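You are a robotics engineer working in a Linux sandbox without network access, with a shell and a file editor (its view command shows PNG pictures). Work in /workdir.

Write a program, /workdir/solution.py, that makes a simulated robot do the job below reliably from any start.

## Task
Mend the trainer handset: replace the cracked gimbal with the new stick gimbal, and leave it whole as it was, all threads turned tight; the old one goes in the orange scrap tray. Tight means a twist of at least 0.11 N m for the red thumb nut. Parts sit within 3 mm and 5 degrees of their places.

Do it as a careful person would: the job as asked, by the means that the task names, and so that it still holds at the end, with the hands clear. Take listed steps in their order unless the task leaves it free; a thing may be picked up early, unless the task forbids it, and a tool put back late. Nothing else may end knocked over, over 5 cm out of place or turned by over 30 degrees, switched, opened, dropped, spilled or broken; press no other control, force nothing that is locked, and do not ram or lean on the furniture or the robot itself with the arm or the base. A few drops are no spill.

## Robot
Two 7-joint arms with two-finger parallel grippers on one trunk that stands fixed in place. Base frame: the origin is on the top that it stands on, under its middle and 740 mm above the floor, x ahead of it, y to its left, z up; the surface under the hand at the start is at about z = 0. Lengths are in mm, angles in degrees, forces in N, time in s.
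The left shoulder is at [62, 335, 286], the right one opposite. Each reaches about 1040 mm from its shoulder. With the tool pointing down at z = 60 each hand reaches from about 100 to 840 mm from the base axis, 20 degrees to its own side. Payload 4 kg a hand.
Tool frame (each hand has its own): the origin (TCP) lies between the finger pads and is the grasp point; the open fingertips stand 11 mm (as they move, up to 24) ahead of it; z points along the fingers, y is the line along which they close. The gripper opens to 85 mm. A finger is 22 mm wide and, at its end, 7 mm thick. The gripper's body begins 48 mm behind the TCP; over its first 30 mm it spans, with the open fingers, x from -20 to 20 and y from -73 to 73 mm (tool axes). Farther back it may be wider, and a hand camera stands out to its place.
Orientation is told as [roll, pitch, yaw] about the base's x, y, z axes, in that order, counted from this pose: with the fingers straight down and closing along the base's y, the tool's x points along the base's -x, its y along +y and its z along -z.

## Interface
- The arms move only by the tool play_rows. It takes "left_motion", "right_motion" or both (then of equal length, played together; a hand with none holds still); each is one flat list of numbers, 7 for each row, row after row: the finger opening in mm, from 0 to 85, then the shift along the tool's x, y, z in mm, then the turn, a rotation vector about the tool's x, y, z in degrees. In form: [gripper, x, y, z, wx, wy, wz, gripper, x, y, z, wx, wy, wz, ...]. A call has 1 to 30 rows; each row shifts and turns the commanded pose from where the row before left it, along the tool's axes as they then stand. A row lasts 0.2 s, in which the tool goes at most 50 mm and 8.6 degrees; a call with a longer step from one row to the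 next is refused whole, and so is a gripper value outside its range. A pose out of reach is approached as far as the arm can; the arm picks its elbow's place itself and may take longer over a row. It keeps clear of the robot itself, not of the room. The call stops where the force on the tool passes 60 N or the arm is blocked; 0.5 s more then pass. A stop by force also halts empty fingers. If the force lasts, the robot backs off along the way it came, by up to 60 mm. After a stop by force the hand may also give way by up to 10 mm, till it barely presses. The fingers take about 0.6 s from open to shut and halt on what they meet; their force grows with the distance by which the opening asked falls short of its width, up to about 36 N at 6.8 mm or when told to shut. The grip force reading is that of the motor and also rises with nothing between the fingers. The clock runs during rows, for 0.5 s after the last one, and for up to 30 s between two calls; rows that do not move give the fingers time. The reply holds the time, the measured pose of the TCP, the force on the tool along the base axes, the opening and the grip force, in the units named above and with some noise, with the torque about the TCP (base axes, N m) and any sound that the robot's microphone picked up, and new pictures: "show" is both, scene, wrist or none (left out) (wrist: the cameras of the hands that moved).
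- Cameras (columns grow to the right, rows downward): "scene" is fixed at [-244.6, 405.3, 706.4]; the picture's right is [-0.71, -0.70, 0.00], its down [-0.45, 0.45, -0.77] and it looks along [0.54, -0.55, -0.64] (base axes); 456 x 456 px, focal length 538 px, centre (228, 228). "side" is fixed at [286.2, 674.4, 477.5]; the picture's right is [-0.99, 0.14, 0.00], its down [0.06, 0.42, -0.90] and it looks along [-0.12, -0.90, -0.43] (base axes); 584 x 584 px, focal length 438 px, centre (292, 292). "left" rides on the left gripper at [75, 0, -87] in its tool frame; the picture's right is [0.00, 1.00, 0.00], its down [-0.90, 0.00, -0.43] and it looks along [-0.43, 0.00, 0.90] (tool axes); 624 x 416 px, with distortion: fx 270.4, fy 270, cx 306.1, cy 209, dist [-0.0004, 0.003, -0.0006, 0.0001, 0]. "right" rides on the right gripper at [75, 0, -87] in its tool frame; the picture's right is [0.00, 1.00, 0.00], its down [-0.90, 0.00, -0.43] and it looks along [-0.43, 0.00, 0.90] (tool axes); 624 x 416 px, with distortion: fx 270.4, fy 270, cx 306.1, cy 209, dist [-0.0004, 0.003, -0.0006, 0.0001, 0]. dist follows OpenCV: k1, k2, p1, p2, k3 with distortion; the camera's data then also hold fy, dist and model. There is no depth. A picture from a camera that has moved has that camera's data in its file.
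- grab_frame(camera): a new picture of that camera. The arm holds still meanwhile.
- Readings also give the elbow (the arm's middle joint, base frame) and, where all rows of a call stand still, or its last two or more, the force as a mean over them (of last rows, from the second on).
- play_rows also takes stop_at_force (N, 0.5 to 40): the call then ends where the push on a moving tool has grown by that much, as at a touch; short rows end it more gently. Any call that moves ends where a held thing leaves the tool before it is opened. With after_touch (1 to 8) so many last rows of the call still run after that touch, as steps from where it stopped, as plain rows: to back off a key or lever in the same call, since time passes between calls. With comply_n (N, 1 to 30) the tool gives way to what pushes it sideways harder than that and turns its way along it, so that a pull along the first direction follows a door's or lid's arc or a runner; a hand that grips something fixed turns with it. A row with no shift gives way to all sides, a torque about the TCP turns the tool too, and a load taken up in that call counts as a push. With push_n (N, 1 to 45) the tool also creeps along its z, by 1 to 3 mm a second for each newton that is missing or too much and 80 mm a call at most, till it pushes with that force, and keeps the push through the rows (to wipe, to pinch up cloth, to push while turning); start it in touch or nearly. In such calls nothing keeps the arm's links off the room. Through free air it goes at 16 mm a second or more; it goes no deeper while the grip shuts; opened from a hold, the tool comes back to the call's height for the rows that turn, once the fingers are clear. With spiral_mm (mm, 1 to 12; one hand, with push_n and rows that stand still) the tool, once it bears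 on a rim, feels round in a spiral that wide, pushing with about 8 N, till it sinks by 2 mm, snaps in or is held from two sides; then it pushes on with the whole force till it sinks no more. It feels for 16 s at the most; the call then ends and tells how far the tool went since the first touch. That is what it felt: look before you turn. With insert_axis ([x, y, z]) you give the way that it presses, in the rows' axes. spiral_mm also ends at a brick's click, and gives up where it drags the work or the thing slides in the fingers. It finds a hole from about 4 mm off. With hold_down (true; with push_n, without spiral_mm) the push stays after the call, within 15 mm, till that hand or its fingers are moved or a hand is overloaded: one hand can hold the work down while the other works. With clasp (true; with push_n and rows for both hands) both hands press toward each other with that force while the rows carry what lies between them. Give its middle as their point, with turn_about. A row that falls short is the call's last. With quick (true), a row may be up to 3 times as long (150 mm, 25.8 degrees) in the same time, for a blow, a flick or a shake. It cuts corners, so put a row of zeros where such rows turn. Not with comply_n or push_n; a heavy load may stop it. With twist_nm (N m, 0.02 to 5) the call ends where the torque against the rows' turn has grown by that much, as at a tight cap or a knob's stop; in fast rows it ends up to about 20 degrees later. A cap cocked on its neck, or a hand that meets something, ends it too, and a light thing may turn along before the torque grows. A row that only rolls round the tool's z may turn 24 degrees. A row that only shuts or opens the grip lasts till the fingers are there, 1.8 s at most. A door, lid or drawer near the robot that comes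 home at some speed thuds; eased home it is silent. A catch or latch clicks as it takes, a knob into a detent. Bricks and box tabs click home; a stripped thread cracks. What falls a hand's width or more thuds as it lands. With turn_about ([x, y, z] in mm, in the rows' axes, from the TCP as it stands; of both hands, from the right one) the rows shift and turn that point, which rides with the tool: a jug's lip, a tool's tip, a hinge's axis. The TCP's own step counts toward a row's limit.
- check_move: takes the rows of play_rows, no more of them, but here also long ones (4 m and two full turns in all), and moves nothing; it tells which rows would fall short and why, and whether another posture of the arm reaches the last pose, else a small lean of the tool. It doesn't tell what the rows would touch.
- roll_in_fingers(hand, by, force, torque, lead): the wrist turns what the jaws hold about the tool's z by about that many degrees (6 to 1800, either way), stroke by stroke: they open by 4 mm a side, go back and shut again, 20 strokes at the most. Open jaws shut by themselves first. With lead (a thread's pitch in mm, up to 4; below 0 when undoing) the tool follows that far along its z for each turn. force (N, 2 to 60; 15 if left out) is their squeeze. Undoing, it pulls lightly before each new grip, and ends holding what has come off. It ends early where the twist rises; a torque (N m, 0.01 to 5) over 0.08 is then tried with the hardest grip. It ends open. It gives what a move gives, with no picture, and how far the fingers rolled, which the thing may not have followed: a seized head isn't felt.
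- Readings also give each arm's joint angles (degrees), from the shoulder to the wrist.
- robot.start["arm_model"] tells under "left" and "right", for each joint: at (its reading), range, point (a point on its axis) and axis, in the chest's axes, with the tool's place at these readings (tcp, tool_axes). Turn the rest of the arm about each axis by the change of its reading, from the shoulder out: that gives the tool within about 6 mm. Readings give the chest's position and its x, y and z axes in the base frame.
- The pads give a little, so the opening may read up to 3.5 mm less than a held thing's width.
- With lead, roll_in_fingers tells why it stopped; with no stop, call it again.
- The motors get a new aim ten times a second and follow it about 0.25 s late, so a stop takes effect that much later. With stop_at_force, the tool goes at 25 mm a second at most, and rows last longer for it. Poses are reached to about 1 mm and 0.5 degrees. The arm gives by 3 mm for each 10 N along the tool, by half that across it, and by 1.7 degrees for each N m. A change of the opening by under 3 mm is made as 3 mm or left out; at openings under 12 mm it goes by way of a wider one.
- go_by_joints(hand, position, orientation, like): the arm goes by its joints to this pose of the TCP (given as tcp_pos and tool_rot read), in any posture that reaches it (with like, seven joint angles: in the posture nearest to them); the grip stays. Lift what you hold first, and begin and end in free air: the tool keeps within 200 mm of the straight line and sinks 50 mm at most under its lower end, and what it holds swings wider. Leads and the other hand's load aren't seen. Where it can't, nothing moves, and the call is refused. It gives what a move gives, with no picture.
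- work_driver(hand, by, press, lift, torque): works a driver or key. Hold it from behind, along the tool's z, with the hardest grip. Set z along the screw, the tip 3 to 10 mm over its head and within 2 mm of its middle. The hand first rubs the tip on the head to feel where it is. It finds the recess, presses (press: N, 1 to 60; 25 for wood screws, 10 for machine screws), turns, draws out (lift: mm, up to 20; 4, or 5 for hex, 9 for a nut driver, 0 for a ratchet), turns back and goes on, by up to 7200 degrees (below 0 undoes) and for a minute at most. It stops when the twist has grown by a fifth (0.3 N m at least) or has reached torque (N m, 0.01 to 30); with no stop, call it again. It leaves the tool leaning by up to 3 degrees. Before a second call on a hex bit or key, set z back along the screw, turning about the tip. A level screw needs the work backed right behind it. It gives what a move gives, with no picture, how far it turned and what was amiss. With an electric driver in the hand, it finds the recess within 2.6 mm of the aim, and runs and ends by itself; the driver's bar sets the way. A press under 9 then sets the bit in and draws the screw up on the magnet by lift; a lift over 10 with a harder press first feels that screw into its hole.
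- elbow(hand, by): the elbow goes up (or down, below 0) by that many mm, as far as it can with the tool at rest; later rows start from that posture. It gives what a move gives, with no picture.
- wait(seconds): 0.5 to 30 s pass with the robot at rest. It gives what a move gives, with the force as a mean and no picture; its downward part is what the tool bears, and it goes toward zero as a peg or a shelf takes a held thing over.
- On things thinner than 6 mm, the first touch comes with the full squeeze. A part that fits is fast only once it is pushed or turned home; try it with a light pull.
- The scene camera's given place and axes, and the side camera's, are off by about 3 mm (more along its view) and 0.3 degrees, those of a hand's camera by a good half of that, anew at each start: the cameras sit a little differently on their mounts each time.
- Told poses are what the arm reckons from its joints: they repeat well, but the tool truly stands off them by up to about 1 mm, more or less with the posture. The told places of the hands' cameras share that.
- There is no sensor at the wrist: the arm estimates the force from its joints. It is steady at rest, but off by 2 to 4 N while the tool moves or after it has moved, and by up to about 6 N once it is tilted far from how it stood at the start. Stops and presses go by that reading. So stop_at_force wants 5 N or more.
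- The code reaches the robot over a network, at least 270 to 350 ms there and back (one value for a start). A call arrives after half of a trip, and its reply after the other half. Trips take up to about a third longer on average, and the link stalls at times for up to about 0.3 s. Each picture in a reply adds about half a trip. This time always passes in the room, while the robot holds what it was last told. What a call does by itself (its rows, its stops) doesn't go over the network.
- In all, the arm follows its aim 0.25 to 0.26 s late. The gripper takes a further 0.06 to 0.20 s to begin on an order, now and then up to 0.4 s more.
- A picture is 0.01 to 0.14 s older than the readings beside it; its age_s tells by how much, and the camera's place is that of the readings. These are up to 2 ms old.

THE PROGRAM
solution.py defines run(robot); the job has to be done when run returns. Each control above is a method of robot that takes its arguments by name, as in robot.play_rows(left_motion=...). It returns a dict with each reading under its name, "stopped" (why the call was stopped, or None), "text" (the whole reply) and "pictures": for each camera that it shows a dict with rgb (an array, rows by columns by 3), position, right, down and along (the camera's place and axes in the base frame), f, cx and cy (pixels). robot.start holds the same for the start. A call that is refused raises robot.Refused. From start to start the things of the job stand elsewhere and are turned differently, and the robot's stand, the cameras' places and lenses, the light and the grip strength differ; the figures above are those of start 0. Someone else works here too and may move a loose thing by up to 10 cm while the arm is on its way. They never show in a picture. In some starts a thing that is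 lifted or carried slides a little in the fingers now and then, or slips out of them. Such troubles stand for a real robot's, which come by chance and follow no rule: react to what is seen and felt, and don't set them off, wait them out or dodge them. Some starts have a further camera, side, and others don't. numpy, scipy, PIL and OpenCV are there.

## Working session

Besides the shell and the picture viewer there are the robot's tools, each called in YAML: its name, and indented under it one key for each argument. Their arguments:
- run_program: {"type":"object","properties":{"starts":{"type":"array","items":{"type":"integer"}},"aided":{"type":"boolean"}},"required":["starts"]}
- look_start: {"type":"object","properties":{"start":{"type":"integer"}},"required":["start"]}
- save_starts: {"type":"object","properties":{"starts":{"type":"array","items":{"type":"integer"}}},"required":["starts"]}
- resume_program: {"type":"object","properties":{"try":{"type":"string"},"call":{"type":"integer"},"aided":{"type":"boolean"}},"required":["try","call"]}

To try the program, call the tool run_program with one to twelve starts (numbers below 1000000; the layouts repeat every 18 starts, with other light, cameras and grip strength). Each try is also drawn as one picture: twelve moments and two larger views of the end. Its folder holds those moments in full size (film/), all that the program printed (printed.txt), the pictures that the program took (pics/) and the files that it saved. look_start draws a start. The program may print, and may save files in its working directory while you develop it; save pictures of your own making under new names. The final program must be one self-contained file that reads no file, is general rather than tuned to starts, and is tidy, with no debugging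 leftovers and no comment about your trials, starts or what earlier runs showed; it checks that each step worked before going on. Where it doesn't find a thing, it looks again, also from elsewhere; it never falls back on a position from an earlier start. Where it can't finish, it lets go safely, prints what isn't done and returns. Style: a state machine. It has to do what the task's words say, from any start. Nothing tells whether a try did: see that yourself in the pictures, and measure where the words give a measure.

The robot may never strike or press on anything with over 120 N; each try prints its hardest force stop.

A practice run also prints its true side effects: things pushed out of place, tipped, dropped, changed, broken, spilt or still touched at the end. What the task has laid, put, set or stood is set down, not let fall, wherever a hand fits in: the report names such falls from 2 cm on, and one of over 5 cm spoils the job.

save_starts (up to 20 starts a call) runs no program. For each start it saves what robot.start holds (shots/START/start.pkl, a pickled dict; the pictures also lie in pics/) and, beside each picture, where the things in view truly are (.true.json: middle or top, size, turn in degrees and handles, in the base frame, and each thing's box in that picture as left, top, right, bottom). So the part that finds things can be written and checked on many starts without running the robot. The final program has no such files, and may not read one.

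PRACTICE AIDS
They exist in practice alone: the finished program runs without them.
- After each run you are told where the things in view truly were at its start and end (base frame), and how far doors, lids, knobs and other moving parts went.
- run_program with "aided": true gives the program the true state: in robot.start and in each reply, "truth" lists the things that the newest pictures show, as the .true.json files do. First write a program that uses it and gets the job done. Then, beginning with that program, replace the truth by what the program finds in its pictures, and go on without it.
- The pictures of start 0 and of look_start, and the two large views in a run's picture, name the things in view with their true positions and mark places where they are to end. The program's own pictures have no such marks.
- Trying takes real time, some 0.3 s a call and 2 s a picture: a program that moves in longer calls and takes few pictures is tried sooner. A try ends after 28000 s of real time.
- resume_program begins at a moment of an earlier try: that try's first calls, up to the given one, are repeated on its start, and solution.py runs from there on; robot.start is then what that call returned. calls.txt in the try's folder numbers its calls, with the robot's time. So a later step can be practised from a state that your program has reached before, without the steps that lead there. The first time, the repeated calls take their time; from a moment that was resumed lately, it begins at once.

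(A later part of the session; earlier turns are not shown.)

```bash
cd /workdir && cat src/20_parts.py src/30_arm.py
```

```text
# ---------------------------------------------------------------- the parts
# The handset's frame stands on the table under the faceplate's lug, with x
# toward a gimbal and y toward the aerial. The faceplate shares that frame.
# A gimbal's or a nut's frame is in the middle of its underside.

POCKET_X, POCKET_Z, POCKET_DEPTH = 47.0, 14.0, 8.0
STUD_Y, STUD_TOP = 51.0, 54.0
PLATE_UNDERSIDE, PLATE_TOP = 38.0, 41.0
THREAD_TOP, PITCH = 45.8, 0.8
THREAD = (THREAD_TOP - PLATE_TOP) / PITCH * 360    # degrees from a nut's seat to the end of its thread
TRAY_FLOOR = 4.0
COMPASS = circle(0, 0, 1, 48)[1]
SHELL = [(-87.6, -69.9), (87.6, -69.9), (83.5, 69.9), (-83.5, 69.9)]


def dial_edges(x, z):
    """A gimbal's white disc and the top of its red stick."""
    return [edge(circle(x, 0, 15.65, 24), z + 24, GREY, False),
            edge(circle(x, 0, 4.9, 12), z + 51.5, REDNESS, False, FAR)]


def open_body(empty_side=0):
    """The handset without its faceplate; the pocket on one side may be empty."""
    edges = [SHELL_FOOT, edge(sides(SHELL, 22, 14), PLATE_UNDERSIDE, RED, True, FAR),
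             edge(box(0, 0, 14.5, 36.3, 3, 8), 14.5, BLUE)]
    for side in (-1, 1):
        x = side * POCKET_X
        if side == empty_side:
            edges += [edge(box(x, 0, 27.3, 27.3, 4, 6), 21.6, BLUE, True, FAR),
                      edge(box(x, 0, 24.5, 24.5, 4, 6), 21.6, BLUE, False, NEAR),
                      edge(box(x, 0, 24.5, 24.5, 4, 6), POCKET_Z, BLUE, False, FAR)]
        else:
            edges += dial_edges(x, POCKET_Z)
    return Shape(180, *edges)


SHELL_FOOT = edge(sides(SHELL, 22, 12), 0, RED, True, NEAR)
PLATE_EDGES = (
    edge(circle(-POCKET_X, 0, 23.3, 32), PLATE_TOP, GREY), edge(circle(POCKET_X, 0, 23.3, 32), PLATE_TOP, GREY),
    edge(box(-48, -52, 21.9, 5.9, 2, 6), PLATE_TOP, RED), edge(box(48, 50, 15, 7.9, 2, 4), PLATE_TOP, GREY),
    edge(box(0, 0, 5.4, 13.3, 3, 4), 58, GREY, True, FAR), edge(box(0, 0, 5.2, 13.5, 3, 4), PLATE_TOP, GREY, True, NEAR))
PLATE = Shape(360, *PLATE_EDGES)
CLOSED_BODY = Shape(360, *PLATE_EDGES, SHELL_FOOT, edge(sides(SHELL, 22, 12), PLATE_UNDERSIDE, RED, False, NEAR))
DIAL = Shape(0, *dial_edges(0, 0))
GIMBAL = Shape(
    90, *dial_edges(0, 0), edge(box(0, 0, 23.55, 23.55, 4, 8), 23.2, GREY, True, FAR),
    edge(box(0, 0, 23.55, 23.55, 4, 8), 0, GREY, True, NEAR), edge(circle(0, 0, 5.6, 12), 24, GREY, True, NEAR))
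NUT = Shape(0, edge(circle(0, 0, 10.75, 36), 14, REDNESS, False, FAR), edge(circle(0, 0, 2.3, 12), 14, REDNESS),
            edge(circle(0, 0, 10.4, 20), 4, REDNESS, False, NEAR))
TRAY = Shape(180, edge(box(0, 0, 60.1, 55, 12, 10), 28.6, REDNESS, False, FAR),
             edge(box(0, 0, 58.8, 52.6, 12, 10), 0, REDNESS, False, NEAR))

# Where the fingertips go on a part, the ways the hand may face, and the jaws' openings.
Grasp = collections.namedtuple("Grasp", "z yaws width opening")
BY_LUG = Grasp(44.0, (90, 270), 12.0, 32.0)
BY_SIDES = Grasp(12.0, (0, 90, 180, 270), 48.0, 62.0)
BY_KNURL = Grasp(2.8, range(0, 360, 30), 22.0, 32.0)


class Part:
    """A thing on the table, and where it was last seen."""

    def __init__(self, name, shape, grasp, outline, underside, top, windows=()):
        self.name, self.shape, self.grasp = name, shape, grasp
        self.underside, self.top = underside, top
        self.hull = np.array([(x, y, z) for x, y in outline for z in (underside, top)])
        self.windows = [np.column_stack([window, np.full(len(window), top)]) for window in windows]
        self.radius = np.hypot(*np.transpose(outline)).max()
        self.seat = None     # the part that it is fitted to or lies in
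        self.place = None    # its pose on that part, else on the table
        self.strayed = Pose.level(0, 0, 0, 0)    # how it has been moved by others

    @property
    def pose(self):
        return self.seat.pose @ self.place if self.seat else self.place

    def put(self, pose, seat=None):
        self.seat, self.place = seat, seat.pose.inverse() @ pose if seat else pose

    def extent(self, pose=None):
        """How far it reaches toward each point of the compass."""
        return np.max((pose or self.pose).at(self.hull)[:, :2] @ COMPASS.T, axis=0)

    def gap(self, other, pose=None):
        """Its distance from another part, seen from above."""
        return np.max(-self.extent(pose) - np.roll(other.extent(), len(COMPASS) // 2))

    def hold(self, yaw, lean=0.0):
        """The hand's pose, in the part's frame, for a grasp."""
        tips = [0, 0, self.grasp.z + 11 * math.sin(math.radians(abs(lean)))]
        return Pose(tips, about_z(yaw) @ rotation([0, lean, 0])).nudged([0, 0, fingertip(self.grasp.width), 0, 0, 0])

    def holds(self, leans=(0,)):
        return [self.hold(yaw, lean) for yaw in self.grasp.yaws for lean in leans]

    def on_table(self, x, y, yaw):
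        return Pose.level(x, y, -self.underside, yaw)


def make_handset():
    return Part("handset", CLOSED_BODY, BY_LUG, SHELL + [(-38, 97), (38, 97)], 0.0, STUD_TOP)


def make_plate():
    holes = [circle(side * POCKET_X, 0, 22, 16)[0] for side in (-1, 1)]
    return Part("faceplate", PLATE, BY_LUG, SHELL, PLATE_UNDERSIDE, PLATE_TOP, holes)


def make_tray():
    return Part("scrap tray", TRAY, None, box(0, 0, 60, 55, 0, 2)[0], 0.0, 30.0)


def make_gimbal(name):
    return Part(name, GIMBAL, BY_SIDES, box(0, 0, 24, 24, 0, 2)[0], 0.0, 52.0)


def make_nut():
    return Part("thumb nut", NUT, BY_KNURL, circle(0, 0, 12, 8)[0], 0.0, 14.0)


def pocket(side, yaw=0.0):
    return Pose.level(side * POCKET_X, 0, POCKET_Z, yaw)


def stud(side):
    return Pose.level(0, side * STUD_Y, PLATE_TOP, 0)


def damage(view, gimbal):
    """How much of a gimbal's white disc is marked by cracks or the red cross."""
    rings = np.array([np.column_stack([circle(0, 0, radius, 72)[0], np.full(72, 24.0)]) for radius in range(8, 14)])
    points = gimbal.at(rings)
    colours, seen = view.sample(view.project(points))
    stick = view.project(gimbal.at([[0, 0, z] for z in range(26, 54, 2)]))
    stick_radius = 7.5 * view.focal[0] / np.linalg.norm(view.camera.p - gimbal.at([0, 0, 52]))
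    seen &= np.linalg.norm(view.project(points)[:, :, None] - stick, axis=3).min(axis=2) > stick_radius
    green = colours[..., GREEN]
    beside = np.minimum(np.roll(green, 4, axis=1), np.roll(green, -4, axis=1))
    marked = (green < 0.85 * beside) | (colours[..., REDNESS] > np.median(colours[..., REDNESS]) + 25)
    return np.sum(marked & seen) / max(np.sum(seen), 100)


# ---------------------------------------------------------------- arms
# A hand's pose has its z axis up when the fingers point down. The camera
# rides on its -x side, and the fingers close along y.

HOVER = 150.0        # TCP height for moves among the parts
HIGH = 370.0         # TCP height for moves over everything on the table
MAX_TWIST = 160.0    # of the last joint, either way
MIN_REACH = 247.0    # from shoulder to wrist, with the elbow nearly folded
ROLL_STEP = 12.0     # degrees a row at which the last joint keeps up
STOWED = (-3.0, 50.0, 100.0)   # shoulder, elbow and wrist angle of an idle arm

# Balls (x, y, z, radius) that fill the hand, and the mast as capsules.
HAND_BALLS = np.array([
    (0, 30, 0, 18), (0, -30, 0, 18), (0, 45, 55, 28), (0, -45, 55, 28), (0, 0, 105, 42), (42, 0, 105, 26),
    (-80, 0, 98, 22), (-58, 28, 152, 22), (-58, -28, 152, 22), (0, 0, 170, 48), (0, 0, 240, 48), (0, 0, 310, 52)], float)
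MAST = [((0, 0, 0), (0, 0, 40), 52), ((-90, 0, 95), (60, 0, 95), 30), ((0, 0, 100), (-170, 0, 800), 25),
        ((-150, 0, 800), (-150, 0, 900), 70)]


def fingertip(opening):
    """How far the fingertips stand ahead of the TCP."""
    return float(np.interp(opening, [0, 12, 22, 35, 48, 60, 85], [24.4, 24.7, 24.5, 23.3, 21.6, 19.2, 11.3]))


def gap_to(balls, capsules):
    gap = np.inf
    for a, b, radius in capsules:
        a, span = np.asarray(a, float), np.subtract(b, a)
        share = np.clip((balls[:, :3] - a) @ span / (span @ span), 0, 1)
        distance = np.linalg.norm(balls[:, :3] - a - share[:, None] * span, axis=1)
        gap = min(gap, np.min(distance - balls[:, 3]) - radius)
    return gap


class Arm:
    """One arm: its geometry, its latest readings and its moves."""

    def __init__(self, robot, hand, readings):
        self.robot, self.hand, self.readings = robot, hand, readings
        self.side = 1 if hand == "left" else -1
        model = robot.start["arm_model"][hand]
        chest = Pose(robot.start["chest position"], np.transpose(robot.start["chest axes"]))
        self.zero, self.pivots = np.array(model["at"]), chest.at(model["point"])
        self.axes = np.array(model["axis"]) @ chest.R.T
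        self.axes /= np.linalg.norm(self.axes, axis=1, keepdims=True)
        self.at_zero = chest @ Pose(model["tcp"], np.transpose(model["tool_axes"]) @ TOOL_DOWN)
        self.shoulder = np.array([*self.pivots[0, :2], self.pivots[1, 2]])
        chain = [self.pivots[1], self.pivots[3], self.pivots[5], self.at_zero.p]
        self.upper, self.fore, self.wrist_back = np.linalg.norm(np.diff(chain, axis=0), axis=1)
        self.home = self.pose
        self.aim = self.pose    # the commanded pose, from which rows count
        self.stow_joints = np.array([-self.side * self.azimuth(self.home), STOWED[0], 0, STOWED[1], 0, STOWED[2], 0])
        self.stowed = False
        self.grip = float(np.clip(self.opening, 0, 85))
        self.mount = None

    # readings

    @property
    def pose(self):
        turn = Rotation.from_euler("xyz", self.readings[self.hand + "_tool_rot"], degrees=True)
        return Pose(self.readings[self.hand + "_tcp_pos"], turn.as_matrix())

    @property
    def opening(self):
        return self.readings[self.hand + "_grip_width"]

    @property
    def joints(self):
        return np.array(self.readings[self.hand + "_joint angles"])

    def note(self, reply):
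        self.readings.update(reply)
        return reply

    def look(self):
        reply = self.note(self.robot.grab_frame(camera=self.hand))
        return View(reply["pictures"][self.hand], self.opening, self.mount)

    # geometry

    def forward(self, joints):
        """The hand's pose, and where the shoulder, elbow and wrist are."""
        frame, pivots = Pose(np.zeros(3), np.eye(3)), []
        for pivot, turn in zip(self.pivots, rotation(self.axes * (joints - self.zero)[:, None])):
            pivots.append(frame.at(pivot))
            frame = frame @ Pose(pivot - turn @ pivot, turn)
        return frame @ self.at_zero, pivots[1::2]

    def wrist(self, pose):
        return pose.p + self.wrist_back * pose.R[:, 2]

    def azimuth(self, pose):
        return heading(self.wrist(pose) - self.shoulder)

    def twist(self, pose):
        """The hand's yaw against the arm; zero with the camera on the far side."""
        return wrap(pose.yaw - self.azimuth(pose) - 180)

    def facing(self, point, twist=0.0):
        """The hand straight down at a point, with this twist."""
        return Pose.level(*point, heading(np.subtract(point, self.shoulder)) + 180 + twist)

    def perch(self, azimuth, radius=330.0, twist=0.0):
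        """The hand straight down, high over everything on the table."""
        return self.facing(Pose.level(*self.shoulder[:2], HIGH, azimuth).at([radius, 0, 0]), twist)

    def elbow(self, pose, swivel=0.0):
        """The elbow for this pose, swung that far from its highest; None out of reach."""
        line = self.wrist(pose) - self.shoulder
        length = np.linalg.norm(line)
        if not MIN_REACH < length < self.upper + self.fore - 12 or flat(line) < 120:
            return None
        line /= length
        along = (self.upper ** 2 - self.fore ** 2 + length ** 2) / (2 * length)
        lift = rotation(swivel * line) @ (UP - line * line[2])
        return self.shoulder + along * line + math.sqrt(self.upper ** 2 - along ** 2) * lift / np.linalg.norm(lift)

    def posture(self, pose):
        """Joint angles for a pose, with the elbow at its highest."""
        def errors(joints):
            reached = self.forward(joints)[0]
            return np.r_[reached.p - pose.p, 4 * turn_of(reached.R @ pose.R.T), joints[2]]
        guess = [-self.side * self.azimuth(pose), 35, 0, 100, 0, 45, -self.side * self.twist(pose)]
        return least_squares(errors, guess).x

    def stowed_capsules(self):
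        hand, (shoulder, elbow, wrist) = self.forward(self.stow_joints)
        return [(self.shoulder * [1, 1, 0], shoulder, 52), (shoulder, elbow, 52), (elbow, wrist, 48),
                (wrist, hand.p, 75)]

    # moves

    def play(self, poses, **options):
        """Move through these poses, one a row; tells why it stopped, if it did."""
        for first in range(0, len(poses), 30):
            motion = []
            for pose in poses[first:first + 30]:
                step = self.aim.inverse() @ pose
                shift, turn = np.round([step.p, turn_of(step.R)], 1)    # rows are read to a tenth
                self.aim = self.aim @ Pose(shift, rotation(turn))
                motion += [self.grip, *(TOOL_DOWN @ shift).tolist(), *(TOOL_DOWN @ turn).tolist()]
            stopped = self.note(self.robot.play_rows(**{self.hand + "_motion": motion}, **options))["stopped"]
            error = self.aim.inverse() @ self.pose
            if stopped or "push_n" in options or np.linalg.norm(error.p) > 3 or np.linalg.norm(turn_of(error.R)) > 2:
                self.aim = self.pose
            if stopped:
                return stopped
        return None

    def line_to(self, goal, step, start=None, bend=0.0):
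        """Poses along a line, turning the way that keeps the last joint in range.

        With bend 1 the line becomes an arc round the arm's base.
        """
        start = start or self.aim
        turn = self.twist(goal) - self.twist(start) + wrap(self.azimuth(goal) - self.azimuth(start))
        turn = wrap(turn) if abs(wrap(turn)) < 30 else turn
        lean = turn_of(start.turned(turn).R.T @ goal.R)
        first, last = (complex(*(pose.p - self.shoulder)[:2]) for pose in (start, goal))
        rows = math.ceil(max(np.linalg.norm(goal.p - start.p) / step, math.hypot(turn, *lean) / 7, 1))
        poses = []
        for share in np.arange(1, rows + 1) / rows:
            bulge = bend * (first * (last / first) ** share - first - share * (last - first))
            poses.append(Pose(start.p + share * (goal.p - start.p) + [bulge.real, bulge.imag, 0],
                              start.turned(share * turn).R @ rotation(share * lean)))
        return poses

    def glide(self, *way, step=30.0, **options):
        """Move by straight lines through these poses; nothing may be in the way."""
        poses = [pose for start, goal in zip((self.aim, *way), way) for pose in self.line_to(goal, step, start)]
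        stopped = self.play(poses, **options)
        if stopped:
            raise Setback(f"the {self.hand} hand was stopped: {stopped}")
        if np.linalg.norm(self.pose.p - way[-1].p) > 6:
            raise Setback(f"the {self.hand} hand fell short")

    def creep(self, goal):
        """Glide slowly, ready to stop at a touch."""
        self.glide(goal, step=5.0, stop_at_force=12)

    def feel(self, goal, step, force):
        """Go toward the goal until the hand meets something; tells whether it did."""
        return bool(self.play(self.line_to(goal, step), stop_at_force=force))

    def roll(self, angle, climb=0.0, step=ROLL_STEP, **options):
        """Turn about the vertical; tells how far it got, and why it stopped."""
        start, rows = self.aim, math.ceil(abs(angle) / step)
        stopped = self.play([start.turned(share * angle).shifted(share * climb * UP)
                             for share in np.arange(1, rows + 1) / rows], **options)
        return self.twist(self.pose) - self.twist(start), stopped

        self.grip = float(opening)
        self.note(self.robot.play_rows(**{self.hand + "_motion": [self.grip] + [0.0] * 6}))

    def rise(self, height):
        if self.aim.p[2] < height - 5:
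            self.glide(self.aim.at_height(height))

    def swing(self, joints):
        """Go to a posture by the joints."""
        goal = self.forward(joints)[0]
        position = np.round(goal.p, 1)
        angles = np.round(Rotation.from_matrix(goal.R).as_euler("xyz", degrees=True), 1)
        try:
            reply = self.note(self.robot.go_by_joints(
                hand=self.hand, position=position.tolist(), orientation=angles.tolist(), like=joints.tolist()))
        except self.robot.Refused as refusal:
            raise Setback(f"the {self.hand} arm has no way there: {refusal}")
        self.aim, self.stowed = Pose(position, Rotation.from_euler("xyz", angles, degrees=True).as_matrix()), False
        if reply["stopped"]:
            self.aim = self.pose
            raise Setback(f"the {self.hand} arm was stopped: {reply['stopped']}")
```

```bash
cd /workdir && cat src/40_plan.py src/50_worker.py
```

```text
# ---------------------------------------------------------------- planning

class Table:
    """A map of where the table is known to have nothing tall on it."""

    CELL = 5.0
    XS, YS = np.arange(-500, 1000, CELL), np.arange(-1100, 1100, CELL)
    TALLEST = 280.0

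    def __init__(self, views, discs, hands):
        """Grow the smooth surface outward from discs (x, y, radius) that stand on it."""
        low = np.zeros((len(self.XS), len(self.YS)), np.uint8)
        for x, y, radius in discs:
            cv2.circle(low, self.cell([x, y])[::-1], int(radius / self.CELL), 1, -1)
        seeds = cv2.dilate(low, np.ones((7, 7))) > low
        for view in views:
            low |= self.bare_cells(view, seeds)
        low = cv2.morphologyEx(low, cv2.MORPH_CLOSE, cv2.getStructuringElement(cv2.MORPH_ELLIPSE, (7, 7)))
        _, labels = cv2.connectedComponents(1 - low, connectivity=4)
        low |= np.bincount(labels.ravel())[labels] < 300
        self.room = self.signed_distance(low)
        corners = np.vstack([cv2.findNonZero(low)[:, 0], [self.cell(hand)[::-1] for hand in hands]])
        indoors = cv2.fillConvexPoly(np.zeros_like(low), cv2.convexHull(corners.astype(np.int32)), 1)
        self.indoors = self.signed_distance(indoors)

    def bare_cells(self, view, seeds):
        logs = np.log(cv2.GaussianBlur(view.image[..., :3], (0, 0), 0.8) + 12)
        slope = np.hypot(cv2.Sobel(logs, -1, 1, 0), cv2.Sobel(logs, -1, 0, 1)).max(axis=2) / 8
        smooth = cv2.erode((slope < 0.02).astype(np.uint8), np.ones((2, 2))) & view.clear
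        x, y = np.meshgrid(self.XS, self.YS, indexing="ij")
        pixels = view.project(np.stack([x, y, 0 * x], axis=-1)).astype(np.float32)
        cells = cv2.remap(smooth, pixels, None, cv2.INTER_NEAREST)
        cells &= np.hypot(x - view.camera.p[0], y - view.camera.p[1]) < 1.5 * view.camera.p[2]
        cells = cv2.morphologyEx(cells, cv2.MORPH_OPEN, cv2.getStructuringElement(cv2.MORPH_ELLIPSE, (9, 9)))
        _, labels = cv2.connectedComponents(cells, connectivity=4)
        touching = np.bincount(labels[seeds], minlength=labels.max() + 1)
        large = np.bincount(labels.ravel()) > 1200
        brightness = np.bincount(labels.ravel(), view.sample(pixels)[0][..., GREY].ravel()) / np.bincount(labels.ravel())
        kept = np.flatnonzero((touching > 20) & large)
        kept = kept[kept > 0]
        kept = kept[brightness[kept] > 0.7 * brightness[kept].max(initial=0)]
        return np.isin(labels, kept).astype(np.uint8)

    def signed_distance(self, region):
        inside, outside = (cv2.distanceTransform(mask, cv2.DIST_L2, 5) for mask in (region, 1 - region))
        return (inside - outside) * self.CELL

    def cell(self, point):
        return int(round((point[0] - self.XS[0]) / self.CELL)), int(round((point[1] - self.YS[0]) / self.CELL))

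    def read(self, layer, points):
        points = np.asarray(points, float)
        i = np.clip(np.round((points[..., 0] - self.XS[0]) / self.CELL).astype(int), 0, len(self.XS) - 1)
        j = np.clip(np.round((points[..., 1] - self.YS[0]) / self.CELL).astype(int), 0, len(self.YS) - 1)
        return layer[i, j]

    def clearance(self, balls):
        """How far balls stay from unknown ground, which is taken to rise steeply."""
        beside = self.read(self.room, balls) + balls[:, 2] / 3
        return np.min(np.maximum(beside, balls[:, 2] - self.TALLEST) - balls[:, 3])


ELBOW_SHARE = 0.3    # of a roll of the hand, which the arm makes by swinging its elbow
LEANS = (0, 10, -10, 20, -20, 30, -30, 36, -36)
HEADROOM = 14.0      # under a part that is being carried
Plan = collections.namedtuple("Plan", "cost arm hold goal")
Stroke = collections.namedtuple("Stroke", "middle half")


def hand_balls(pose):
    return np.column_stack([pose.at(HAND_BALLS[:, :3]), HAND_BALLS[:, 3]])


def link_balls(shoulder, elbow, wrist):
    return np.array([[*(elbow + share * (end - elbow)), 48] for end in (wrist, shoulder) for share in (0, 0.33, 0.66)])


class Planner:
    """Chooses arms, grasps, ways and resting places."""

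    def __init__(self, arms, parts):
        self.arms, self.parts = arms, parts
        self.obstacles = {arm: MAST + other.stowed_capsules() for arm, other in zip(arms, arms[::-1])}
        self.columns = {arm: [(arm.shoulder * [1, 1, 0], arm.shoulder, 50)] for arm in arms}
        self.feet = [(0, 0, 90)] + [(*arm.shoulder[:2], 65) for arm in arms]
        self.table = None

    def map_table(self, views):
        discs = self.feet + [(*part.pose.p[:2], part.radius + 10) for part in self.loose()]
        self.table = Table(views, discs, [arm.home.p for arm in self.arms])

    def loose(self, but=None):
        """The parts that stand on the table itself."""
        return [part for part in self.parts if part.place and not part.seat and part is not but]

    # poses

    def gaps(self, arm, pose, swivel=0.0, load=None):
        """Clearances from the robot and the parts, from the room, and of the elbow from the walls.

        A load is a part and the hold on it.
        """
        elbows = [arm.elbow(pose, angle) for angle in {swivel, -swivel}]
        wrist, hand = arm.wrist(pose), hand_balls(pose)
        if elbows[0] is None or abs(arm.twist(pose)) > MAX_TWIST or (wrist - elbows[0]) @ pose.R[:, 2] > 0.38 * arm.fore:
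            return -np.inf, 0, 0
        gaps = []
        for part in self.loose(load and load[0]):
            extent = part.extent()
            if np.max(COMPASS @ pose.p[:2] - extent) > 0:
                beside = np.max(hand[:, :2] @ COMPASS.T - extent, axis=1)
                gaps.append(np.min(np.maximum(beside, hand[:, 2] - part.pose.p[2] - part.top - 12) - hand[:, 3]) + 10)
        if load:
            points = (pose @ load[1].inverse()).at(load[0].hull)
            hand = np.vstack([hand, np.column_stack([points, np.full(len(points), 2.0)])])
        links = [link_balls(arm.shoulder, elbow, wrist) for elbow in elbows]
        gaps += [gap_to(np.vstack([hand, *links]), self.obstacles[arm]), gap_to(hand, self.columns[arm])]
        return min(gaps), self.table.clearance(hand), self.table.read(self.table.indoors, elbows).min() - 50

    def strain(self, arm, pose, swivel=0.0, load=None):
        """How awkward a hand's pose is; infinite where it can't be taken."""
        near, room, walls = self.gaps(arm, pose, swivel, load)
        if near < 4:
            return np.inf
        reach = np.linalg.norm(arm.wrist(pose) - arm.shoulder)
        return (max(0, 30 - near) + max(0, 15 - room) + max(0, 10 - walls) + 0.05 * abs(arm.twist(pose))
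                + 0.3 * max(0, 285 - reach, reach - 690) + pose.tilt)

    def visit(self, arm, pose, swivel=0.0, load=None):
        """The strain of coming down to a pose from above."""
        strain = self.strain(arm, pose, swivel, load)
        return strain if strain == np.inf else max(strain, self.strain(arm, pose.at_height(HOVER), swivel))

    def stroke(self, arm, point):
        """The twists between which the hand can roll the farthest at a point."""
        twists = np.arange(-150, 151, 10)
        gaps = [self.gaps(arm, arm.facing(point, twist)) for twist in twists]
        free = np.array([near > 8 and room > 0 for near, room, _ in gaps])
        for half in range(140, 30, -10):
            middles = [t for t in sorted(twists, key=abs) if abs(t) + half <= 150 and free[abs(twists - t) <= half].all()]
            if middles:
                near, _, walls = self.gaps(arm, arm.facing(point, middles[0]), ELBOW_SHARE * half)
                if near > 8 and walls > 0:
                    return Stroke(float(middles[0]), float(half))
        return None

    # ways

    def way_clear(self, arm, first, last):
        """Whether an arm stays clear of things as it goes straight between two sets of joint angles."""
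        gaps = []
        for share in np.linspace(0, 1, 14):
            pose, pivots = arm.forward(first + share * (last - first))
            hand = hand_balls(pose)
            gaps.append([self.table.clearance(hand), pose.p[2] - HOVER + 45,
                         self.table.read(self.table.indoors, pose.p) - 70,
                         gap_to(np.vstack([hand, link_balls(*pivots)]), self.obstacles[arm])])
        return np.all(np.min(gaps, axis=0) >= np.minimum(15, np.minimum(gaps[0], gaps[-1]) - 5))

    def way(self, arm, joints):
        """The postures through which an empty hand gets to these joint angles."""
        ends = [arm.forward(angles)[0] for angles in (arm.joints, joints)]
        up, over = (arm.posture(arm.perch(arm.azimuth(end), twist=arm.twist(ends[1]))) for end in ends)
        ways = [joints], [up, joints], [over, joints], [up, over, joints]
        return next((way for way in ways if all(self.way_clear(arm, *leg) for leg in zip([arm.joints] + way, way))),
                    ways[-1])

    def route(self, arm, part, hold, source, goal):
        """The cost and the hand's poses of the best way to carry a part, low over what lies between."""
        others = [other for other in self.parts if other.place and part not in (other, other.seat)]
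        options = []
        for bend in (0, 0.5, 1, -0.5):
            track = [source] + [pose @ hold.inverse() for pose in arm.line_to(goal @ hold, 20, source @ hold, bend)]
            floors = [max([0.0] + [other.pose.p[2] + other.top for other in others if part.gap(other, pose) < 15])
                      for pose in track]
            way = [pose.at_height(floor + HEADROOM - part.underside) @ hold
                   for pose, floor in zip(track, maximum_filter1d(floors, 3))]
            strain = max(self.strain(arm, pose, load=(part, hold)) for pose in way[::2])
            options.append((strain + 4 * abs(bend) + 0.1 * np.mean(floors), way))
        return min(options, key=lambda option: option[0])

    def plan(self, part, source, holds, goals, arms):
        """The easiest way to take a part from its source, by one of the holds, to one of goals(arm, hold)."""
        picks = [(self.visit(arm, source @ hold, load=(part, hold)), arm, hold) for arm in arms for hold in holds]
        plans = []
        for arm in arms:
            for strain, _, hold in sorted((pick for pick in picks if pick[1] is arm), key=lambda pick: pick[0])[:6]:
                for extra, goal in goals(arm, hold) if strain < np.inf else ():
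                    change = abs(arm.twist(goal @ hold) - arm.twist(source @ hold))
                    cost = self.visit(arm, goal @ hold, ELBOW_SHARE * change, (part, hold))
                    plans.append(Plan(strain + extra + cost + 0.15 * change + 25 * arm.stowed, arm, hold, goal))
        plans = sorted((plan for plan in plans if plan.cost < np.inf), key=lambda plan: plan.cost)
        routed = [plan._replace(cost=plan.cost + self.route(plan.arm, part, plan.hold, source, plan.goal)[0])
                  for plan in plans[:5]]
        return min((plan for plan in routed if plan.cost < np.inf), key=lambda plan: plan.cost, default=None)

    # places

    def free_spots(self, part, near, arm, reserved=(), count=10):
        """Places (with a cost) where a part can rest within an arm's reach: spread out, best first."""
        spots = np.stack(np.meshgrid(self.table.XS[::3], self.table.YS[::3], indexing="ij"), axis=-1).reshape(-1, 2)
        room = self.table.read(self.table.room, spots)
        for x, y, radius in [*self.feet, *reserved]:
            room = np.minimum(room, np.hypot(*(spots - [x, y]).T) - radius)
        for other in self.loose(part):
            room = np.minimum(room, np.max(spots @ COMPASS.T - other.extent(), axis=1) - 15)
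        reach = np.hypot(*(spots - arm.shoulder[:2]).T)
        wanted = max(part.radius + 25, 75)
        cost = (0.1 * np.hypot(*(spots - near[:2]).T) + np.maximum(0, wanted - room)
                + 0.5 * np.maximum(0, np.maximum(300 - reach, reach - 620)))
        cost[(room < wanted - 27) | (reach < 262) | (reach > 690)] = np.inf
        found = []
        while len(found) < count and cost.min() < np.inf:
            found.append((cost.min(), spots[cost.argmin()]))
            cost[np.hypot(*(spots - found[-1][1]).T) < 45] = np.inf
        return found

    def resting(self, part, source, spots):
        """Goals that stand the part on these spots with little twist on the way."""
        def goals(arm, hold):
            for (cost, spot), twist in itertools.product(spots, (0, -45, 45)):
                sweep = heading(spot - arm.shoulder[:2]) - heading(source.p - arm.shoulder)
                yield cost, part.on_table(*spot, source.yaw + sweep + twist)
        return goals

    def fits_in(self, part, pose):
        """Whether a part would stand free at this pose."""
        feet = min(np.max(COMPASS @ [x, y] - part.extent(pose)) - radius for x, y, radius in self.feet)
        gaps = [part.gap(other, pose) for other in self.loose(part)]
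        return min(feet + 15, *gaps, *self.table.read(self.table.room, pose.at(part.hull))) > 15

    def lookouts(self, near):
        """Poses high over the table to look from, the nearest to a point first."""
        options = [(arm, arm.perch(azimuth, radius)) for arm in self.arms
                   for azimuth in range(-120, 121, 30) for radius in (290, 440)]
        options = [(arm, pose) for arm, pose in options
                   if self.table.read(self.table.indoors, pose.p) > 130 and self.strain(arm, pose) < 30]
        chosen = []
        for arm, pose in sorted(options, key=lambda option: flat(option[1].at([60, 0, 0]) - near)):
            if all(flat(pose.p - other.p) > 170 for _, other in chosen):
                chosen.append((arm, pose))
        return chosen


# ---------------------------------------------------------------- handling

SURE = 0.7           # share of a part's edges in view that must be found
STANDOFF = 22.0      # of the hand over a grasp, for the last look
NUDGES = [(0, 0)] + [tuple(step) for radius, count in ((1.0, 6), (2.0, 10)) for step in circle(0, 0, radius, count)[0]]

# What is in the fingers, and how it looked in the hand's frame when it was gripped.
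Load = collections.namedtuple("Load", "part arm hold looks")


def moved(before, after):
    return flat(after.p - before.p) > 15 or abs(wrap(after.yaw - before.yaw)) > 12


class Worker:
    """Finds, grips, carries and sets down parts."""

    def __init__(self, robot, parts):
        readings = dict(robot.start)
        self.arms = [Arm(robot, hand, readings) for hand in ("left", "right")]
        self.planner = Planner(self.arms, parts)
        self.overviews = []
        self.load = None
        self.missing = None

    # empty hands

    def swing(self, arm, joints):
        arm.rise(HOVER)
        for posture in self.planner.way(arm, joints):
            arm.swing(posture)

    def stow(self, arm):
        if not arm.stowed:
            self.swing(arm, arm.stow_joints)
            arm.stowed = True

    def travel(self, arm, pose):
        """Bring an empty hand to a pose above the parts, with the other arm out of the way."""
        for other in self.arms:
            if other is not arm:
                self.stow(other)
        self.swing(arm, arm.posture(pose))

    # looking

    def look_round(self):
        """Look over the table with each hand, from near where it is and from high up."""
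        middle = np.mean([point for arm in self.arms for point in (arm.shoulder, arm.home.p)], axis=0)
        for arm in self.arms:
            arm.rise(HIGH - 50)
        for arm in self.arms:
            inward = middle - arm.home.p
            point = arm.home.p + inward * min(1.0, 90 / flat(inward))
            for joints in (arm.posture(arm.facing([*point[:2], HIGH])), arm.stow_joints):
                arm.swing(joints)
                self.overviews.append(arm.look())
            arm.stowed = True
        self.planner.map_table(self.overviews)

    def more_overviews(self, near):
        """Go from one lookout to the next, and give the view from each."""
        for arm, pose in self.planner.lookouts(near):
            self.travel(arm, pose)
            self.overviews.append(arm.look())
            self.planner.map_table(self.overviews)
            yield self.overviews[-1]

    def spot(self, part, views, near=None, within=600.0):
        """Search these views for a part that stands on the table; tells whether it is there."""
        finds = []
        for view in views:
            centre = (view.camera.p if near is None else near)[:2]
            finds += search(view, part.shape, centre - within, centre + within, -part.underside,
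                            part.pose.yaw if part.place else 0.0)
        known = part.place is not None and part.shape.period == 360
        for found in sorted(finds, key=lambda f: 0.05 * (known and abs(wrap(f.pose.yaw - part.pose.yaw)) > 90) - f.score):
            free = all(part.gap(other, found.pose) > -10 for other in self.planner.loose(part))
            on_table = self.planner.table.read(self.planner.table.room, found.pose.p) > -part.radius - 40
            if found.score > SURE and free and on_table:
                part.put(found.pose)
                return True
        return False

    def seek(self, part):
        near = part.pose.p if part.place else np.array([300.0, 0, 0])
        if not any(self.spot(part, [view]) for view in self.more_overviews(near)):
            raise Setback(f"the {part.name} is nowhere to be seen")

    def confirm(self, part, view):
        """Measure where a part is, or the part that it sits on; it has to be about where it was."""
        part = part.seat or part
        expected = part.pose
        found = fit([view], part.shape, expected)
        if found.score > SURE:
            part.put(found.pose)
        elif not self.spot(part, [view], expected.p, 140.0):
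            self.missing = part
            raise Setback(f"the {part.name} is not where it was")
        if moved(expected, part.pose):
            part.strayed = part.pose @ expected.inverse() @ part.strayed
            raise Setback(f"the {part.name} has moved")

    def look_past_load(self):
        """A view of what lies beyond the load, once it is seen that the load has not slid."""
        part, arm, hold, looks = self.load
        view = arm.look()
        found = fit([view], part.shape, arm.pose @ looks, IN_SPACE)
        points = part.shape.points
        slide = np.linalg.norm(view.project(found.pose.at(points)) - view.project((arm.pose @ looks).at(points)), axis=1)
        if found.score < 0.5 or np.mean(slide) > 4:
            raise Setback(f"the {part.name} has slid in the fingers")
        pose = arm.pose @ hold.inverse()
        view.hide(pose.at(part.hull), *map(pose.at, part.windows))
        return view

    # gripping and carrying

    def approach(self, arm, part, hold):
        """Bring the open fingers down round a part, with two looks on the way."""
        self.travel(arm, (part.pose @ hold).at_height(HOVER))
        arm.set_grip(part.grasp.opening)
        for _ in range(2):
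            self.confirm(part, arm.look())
            arm.creep((part.pose @ hold).shifted(STANDOFF * UP))
        arm.creep(part.pose @ hold)

    def grip(self, arm, part):
        arm.set_grip(0)
        if not self.feels(arm, part):
            raise Setback(f"the fingers missed the {part.name}")

    def feels(self, arm, part):
        return -5 < arm.opening - part.grasp.width < 3

    def take(self, arm, part, hold):
        """Note that a gripped part is now the load, and how it looks in the fingers."""
        looks = fit([arm.look()], part.shape, arm.pose @ hold.inverse(), IN_SPACE).pose
        self.load = Load(part, arm, hold, arm.pose.inverse() @ looks)
        part.put(part.pose)

    def pick_up(self, part, plan):
        self.approach(plan.arm, part, plan.hold)
        self.grip(plan.arm, part)
        self.take(plan.arm, part, plan.hold)

    def load_pose(self):
        return self.load.arm.pose @ self.load.hold.inverse()

    def carry(self, goal):
        """Lift the load clear and bring it over a goal."""
        part, arm, hold, _ = self.load
        way = self.planner.route(arm, part, hold, arm.aim @ hold.inverse(), goal)[1]
        arm.glide(way[0], step=6.0)
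        arm.glide(*way[1:], step=25.0)
        if not self.feels(arm, part):
            raise Setback(f"the {part.name} is no longer in the fingers")

    def lower(self, goal):
        """Let the load down until it stands; tells how far above the goal that is."""
        _, arm, hold, _ = self.load
        height = np.inf
        for _ in range(4):
            arm.feel((goal @ hold).shifted(-5 * UP), 1.5, 6)
            height, before = self.load_pose().p[2] - goal.p[2], height
            if not self.feels(arm, self.load.part):
                raise Setback(f"the {self.load.part.name} is no longer in the fingers")
            if height < 1.2 or height > before - 0.8:
                break
        return height

    def release(self, pose, seat=None):
        part, arm, _, _ = self.load
        arm.set_grip(part.grasp.opening)
        self.load = None
        part.put(pose, seat)
        arm.glide(arm.aim.shifted(STANDOFF * UP), step=6.0)
        arm.rise(HOVER)

    def set_down(self, goal):
        """Stand the load on the table, and see where it is."""
        part, arm, _, _ = self.load
        self.carry(goal)
        if self.lower(goal) > 10:
            raise Setback(f"something is in the way of the {part.name}")
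        self.release(goal)
        self.confirm(part, arm.look())

    def park(self, near, reserved=()):
        """Stand the load on a free spot."""
        part, arm, hold, _ = self.load
        source = self.load_pose()
        spots = self.planner.free_spots(part, near, arm, reserved)
        plan = self.planner.plan(part, source, [hold], self.planner.resting(part, source, spots), [arm])
        if not plan:
            raise Setback(f"there is no room for the {part.name}")
        self.set_down(plan.goal)

    def bring_over(self, seat, place, height):
        """Bring the load to a height above its place on another part, with two looks on the way."""
        _, arm, hold, _ = self.load
        self.carry(seat.pose @ place)
        for _ in range(2):
            self.confirm(seat, self.look_past_load())
            arm.creep((seat.pose @ place @ hold).shifted(height * UP))

    def insert(self, seat, place, depth):
        """Lower the load into a close fit of this depth, feeling round where it bears on the rim."""
        part, arm, hold, _ = self.load
        self.bring_over(seat, place, depth + 4)
        for x, y in NUDGES:
            goal = (seat.pose @ place).shifted([x, y, 0])
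            if x or y:
                arm.creep((goal @ hold).shifted((depth + 4) * UP))
            if self.lower(goal) < 3.5:
                return
            arm.glide(arm.aim.at_height((goal @ hold).p[2] + depth + 4), step=4.0)
        raise Setback(f"the {part.name} does not go in")

    def fetch(self, part, holds, goals, arms, stager):
        """Take a part up, ready for one of its goals; where no grasp suits both ends, it is first put elsewhere."""
        planner = self.planner
        plan = planner.plan(part, part.pose, holds(), goals, arms)
        if not plan or plan.cost > 120:
            spots = []
            for cost, spot in planner.free_spots(part, part.pose.p, stager, count=16):
                onward = planner.plan(part, part.on_table(*spot, 0), holds(False), goals, arms)
                spots += [(cost + onward.cost, spot)] if onward else []
            leg = planner.plan(part, part.pose, holds() if part.seat else part.holds(LEANS),
                               planner.resting(part, part.pose, spots), self.arms)
            if leg and (not plan or leg.cost < plan.cost):
                self.pick_up(part, leg)
                self.set_down(leg.goal)
                plan = planner.plan(part, part.pose, holds(), goals, arms)
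        if not plan:
            raise Setback(f"no arm can move the {part.name}")
        self.pick_up(part, plan)
        return plan

    # after a setback

    def free_hands(self):
        """Set down what is held, and draw the hands back."""
        if self.load:
            part, arm, _, _ = self.load
            arm.set_grip(0)
            if self.feels(arm, part):
                self.park(arm.pose.p)
            else:
                part.put(part.on_table(*self.load_pose().p[:2], self.load_pose().yaw))
                self.load, self.missing = None, part
        for arm in self.arms:
            if arm.pose.p[2] < HOVER - 5:
                arm.set_grip(max(arm.grip, min(85.0, arm.opening + 12)))
                arm.rise(HOVER)

    def recover(self):
        self.free_hands()
        if self.missing:
            self.seek(self.missing)
            self.missing = None

    def let_go(self):
        """Put down what is held where it is, and leave it."""
        if self.load:
            part = self.load.part
            self.lower(part.on_table(*self.load_pose().p[:2], self.load_pose().yaw))
            self.release(self.load_pose())
        self.free_hands()
```

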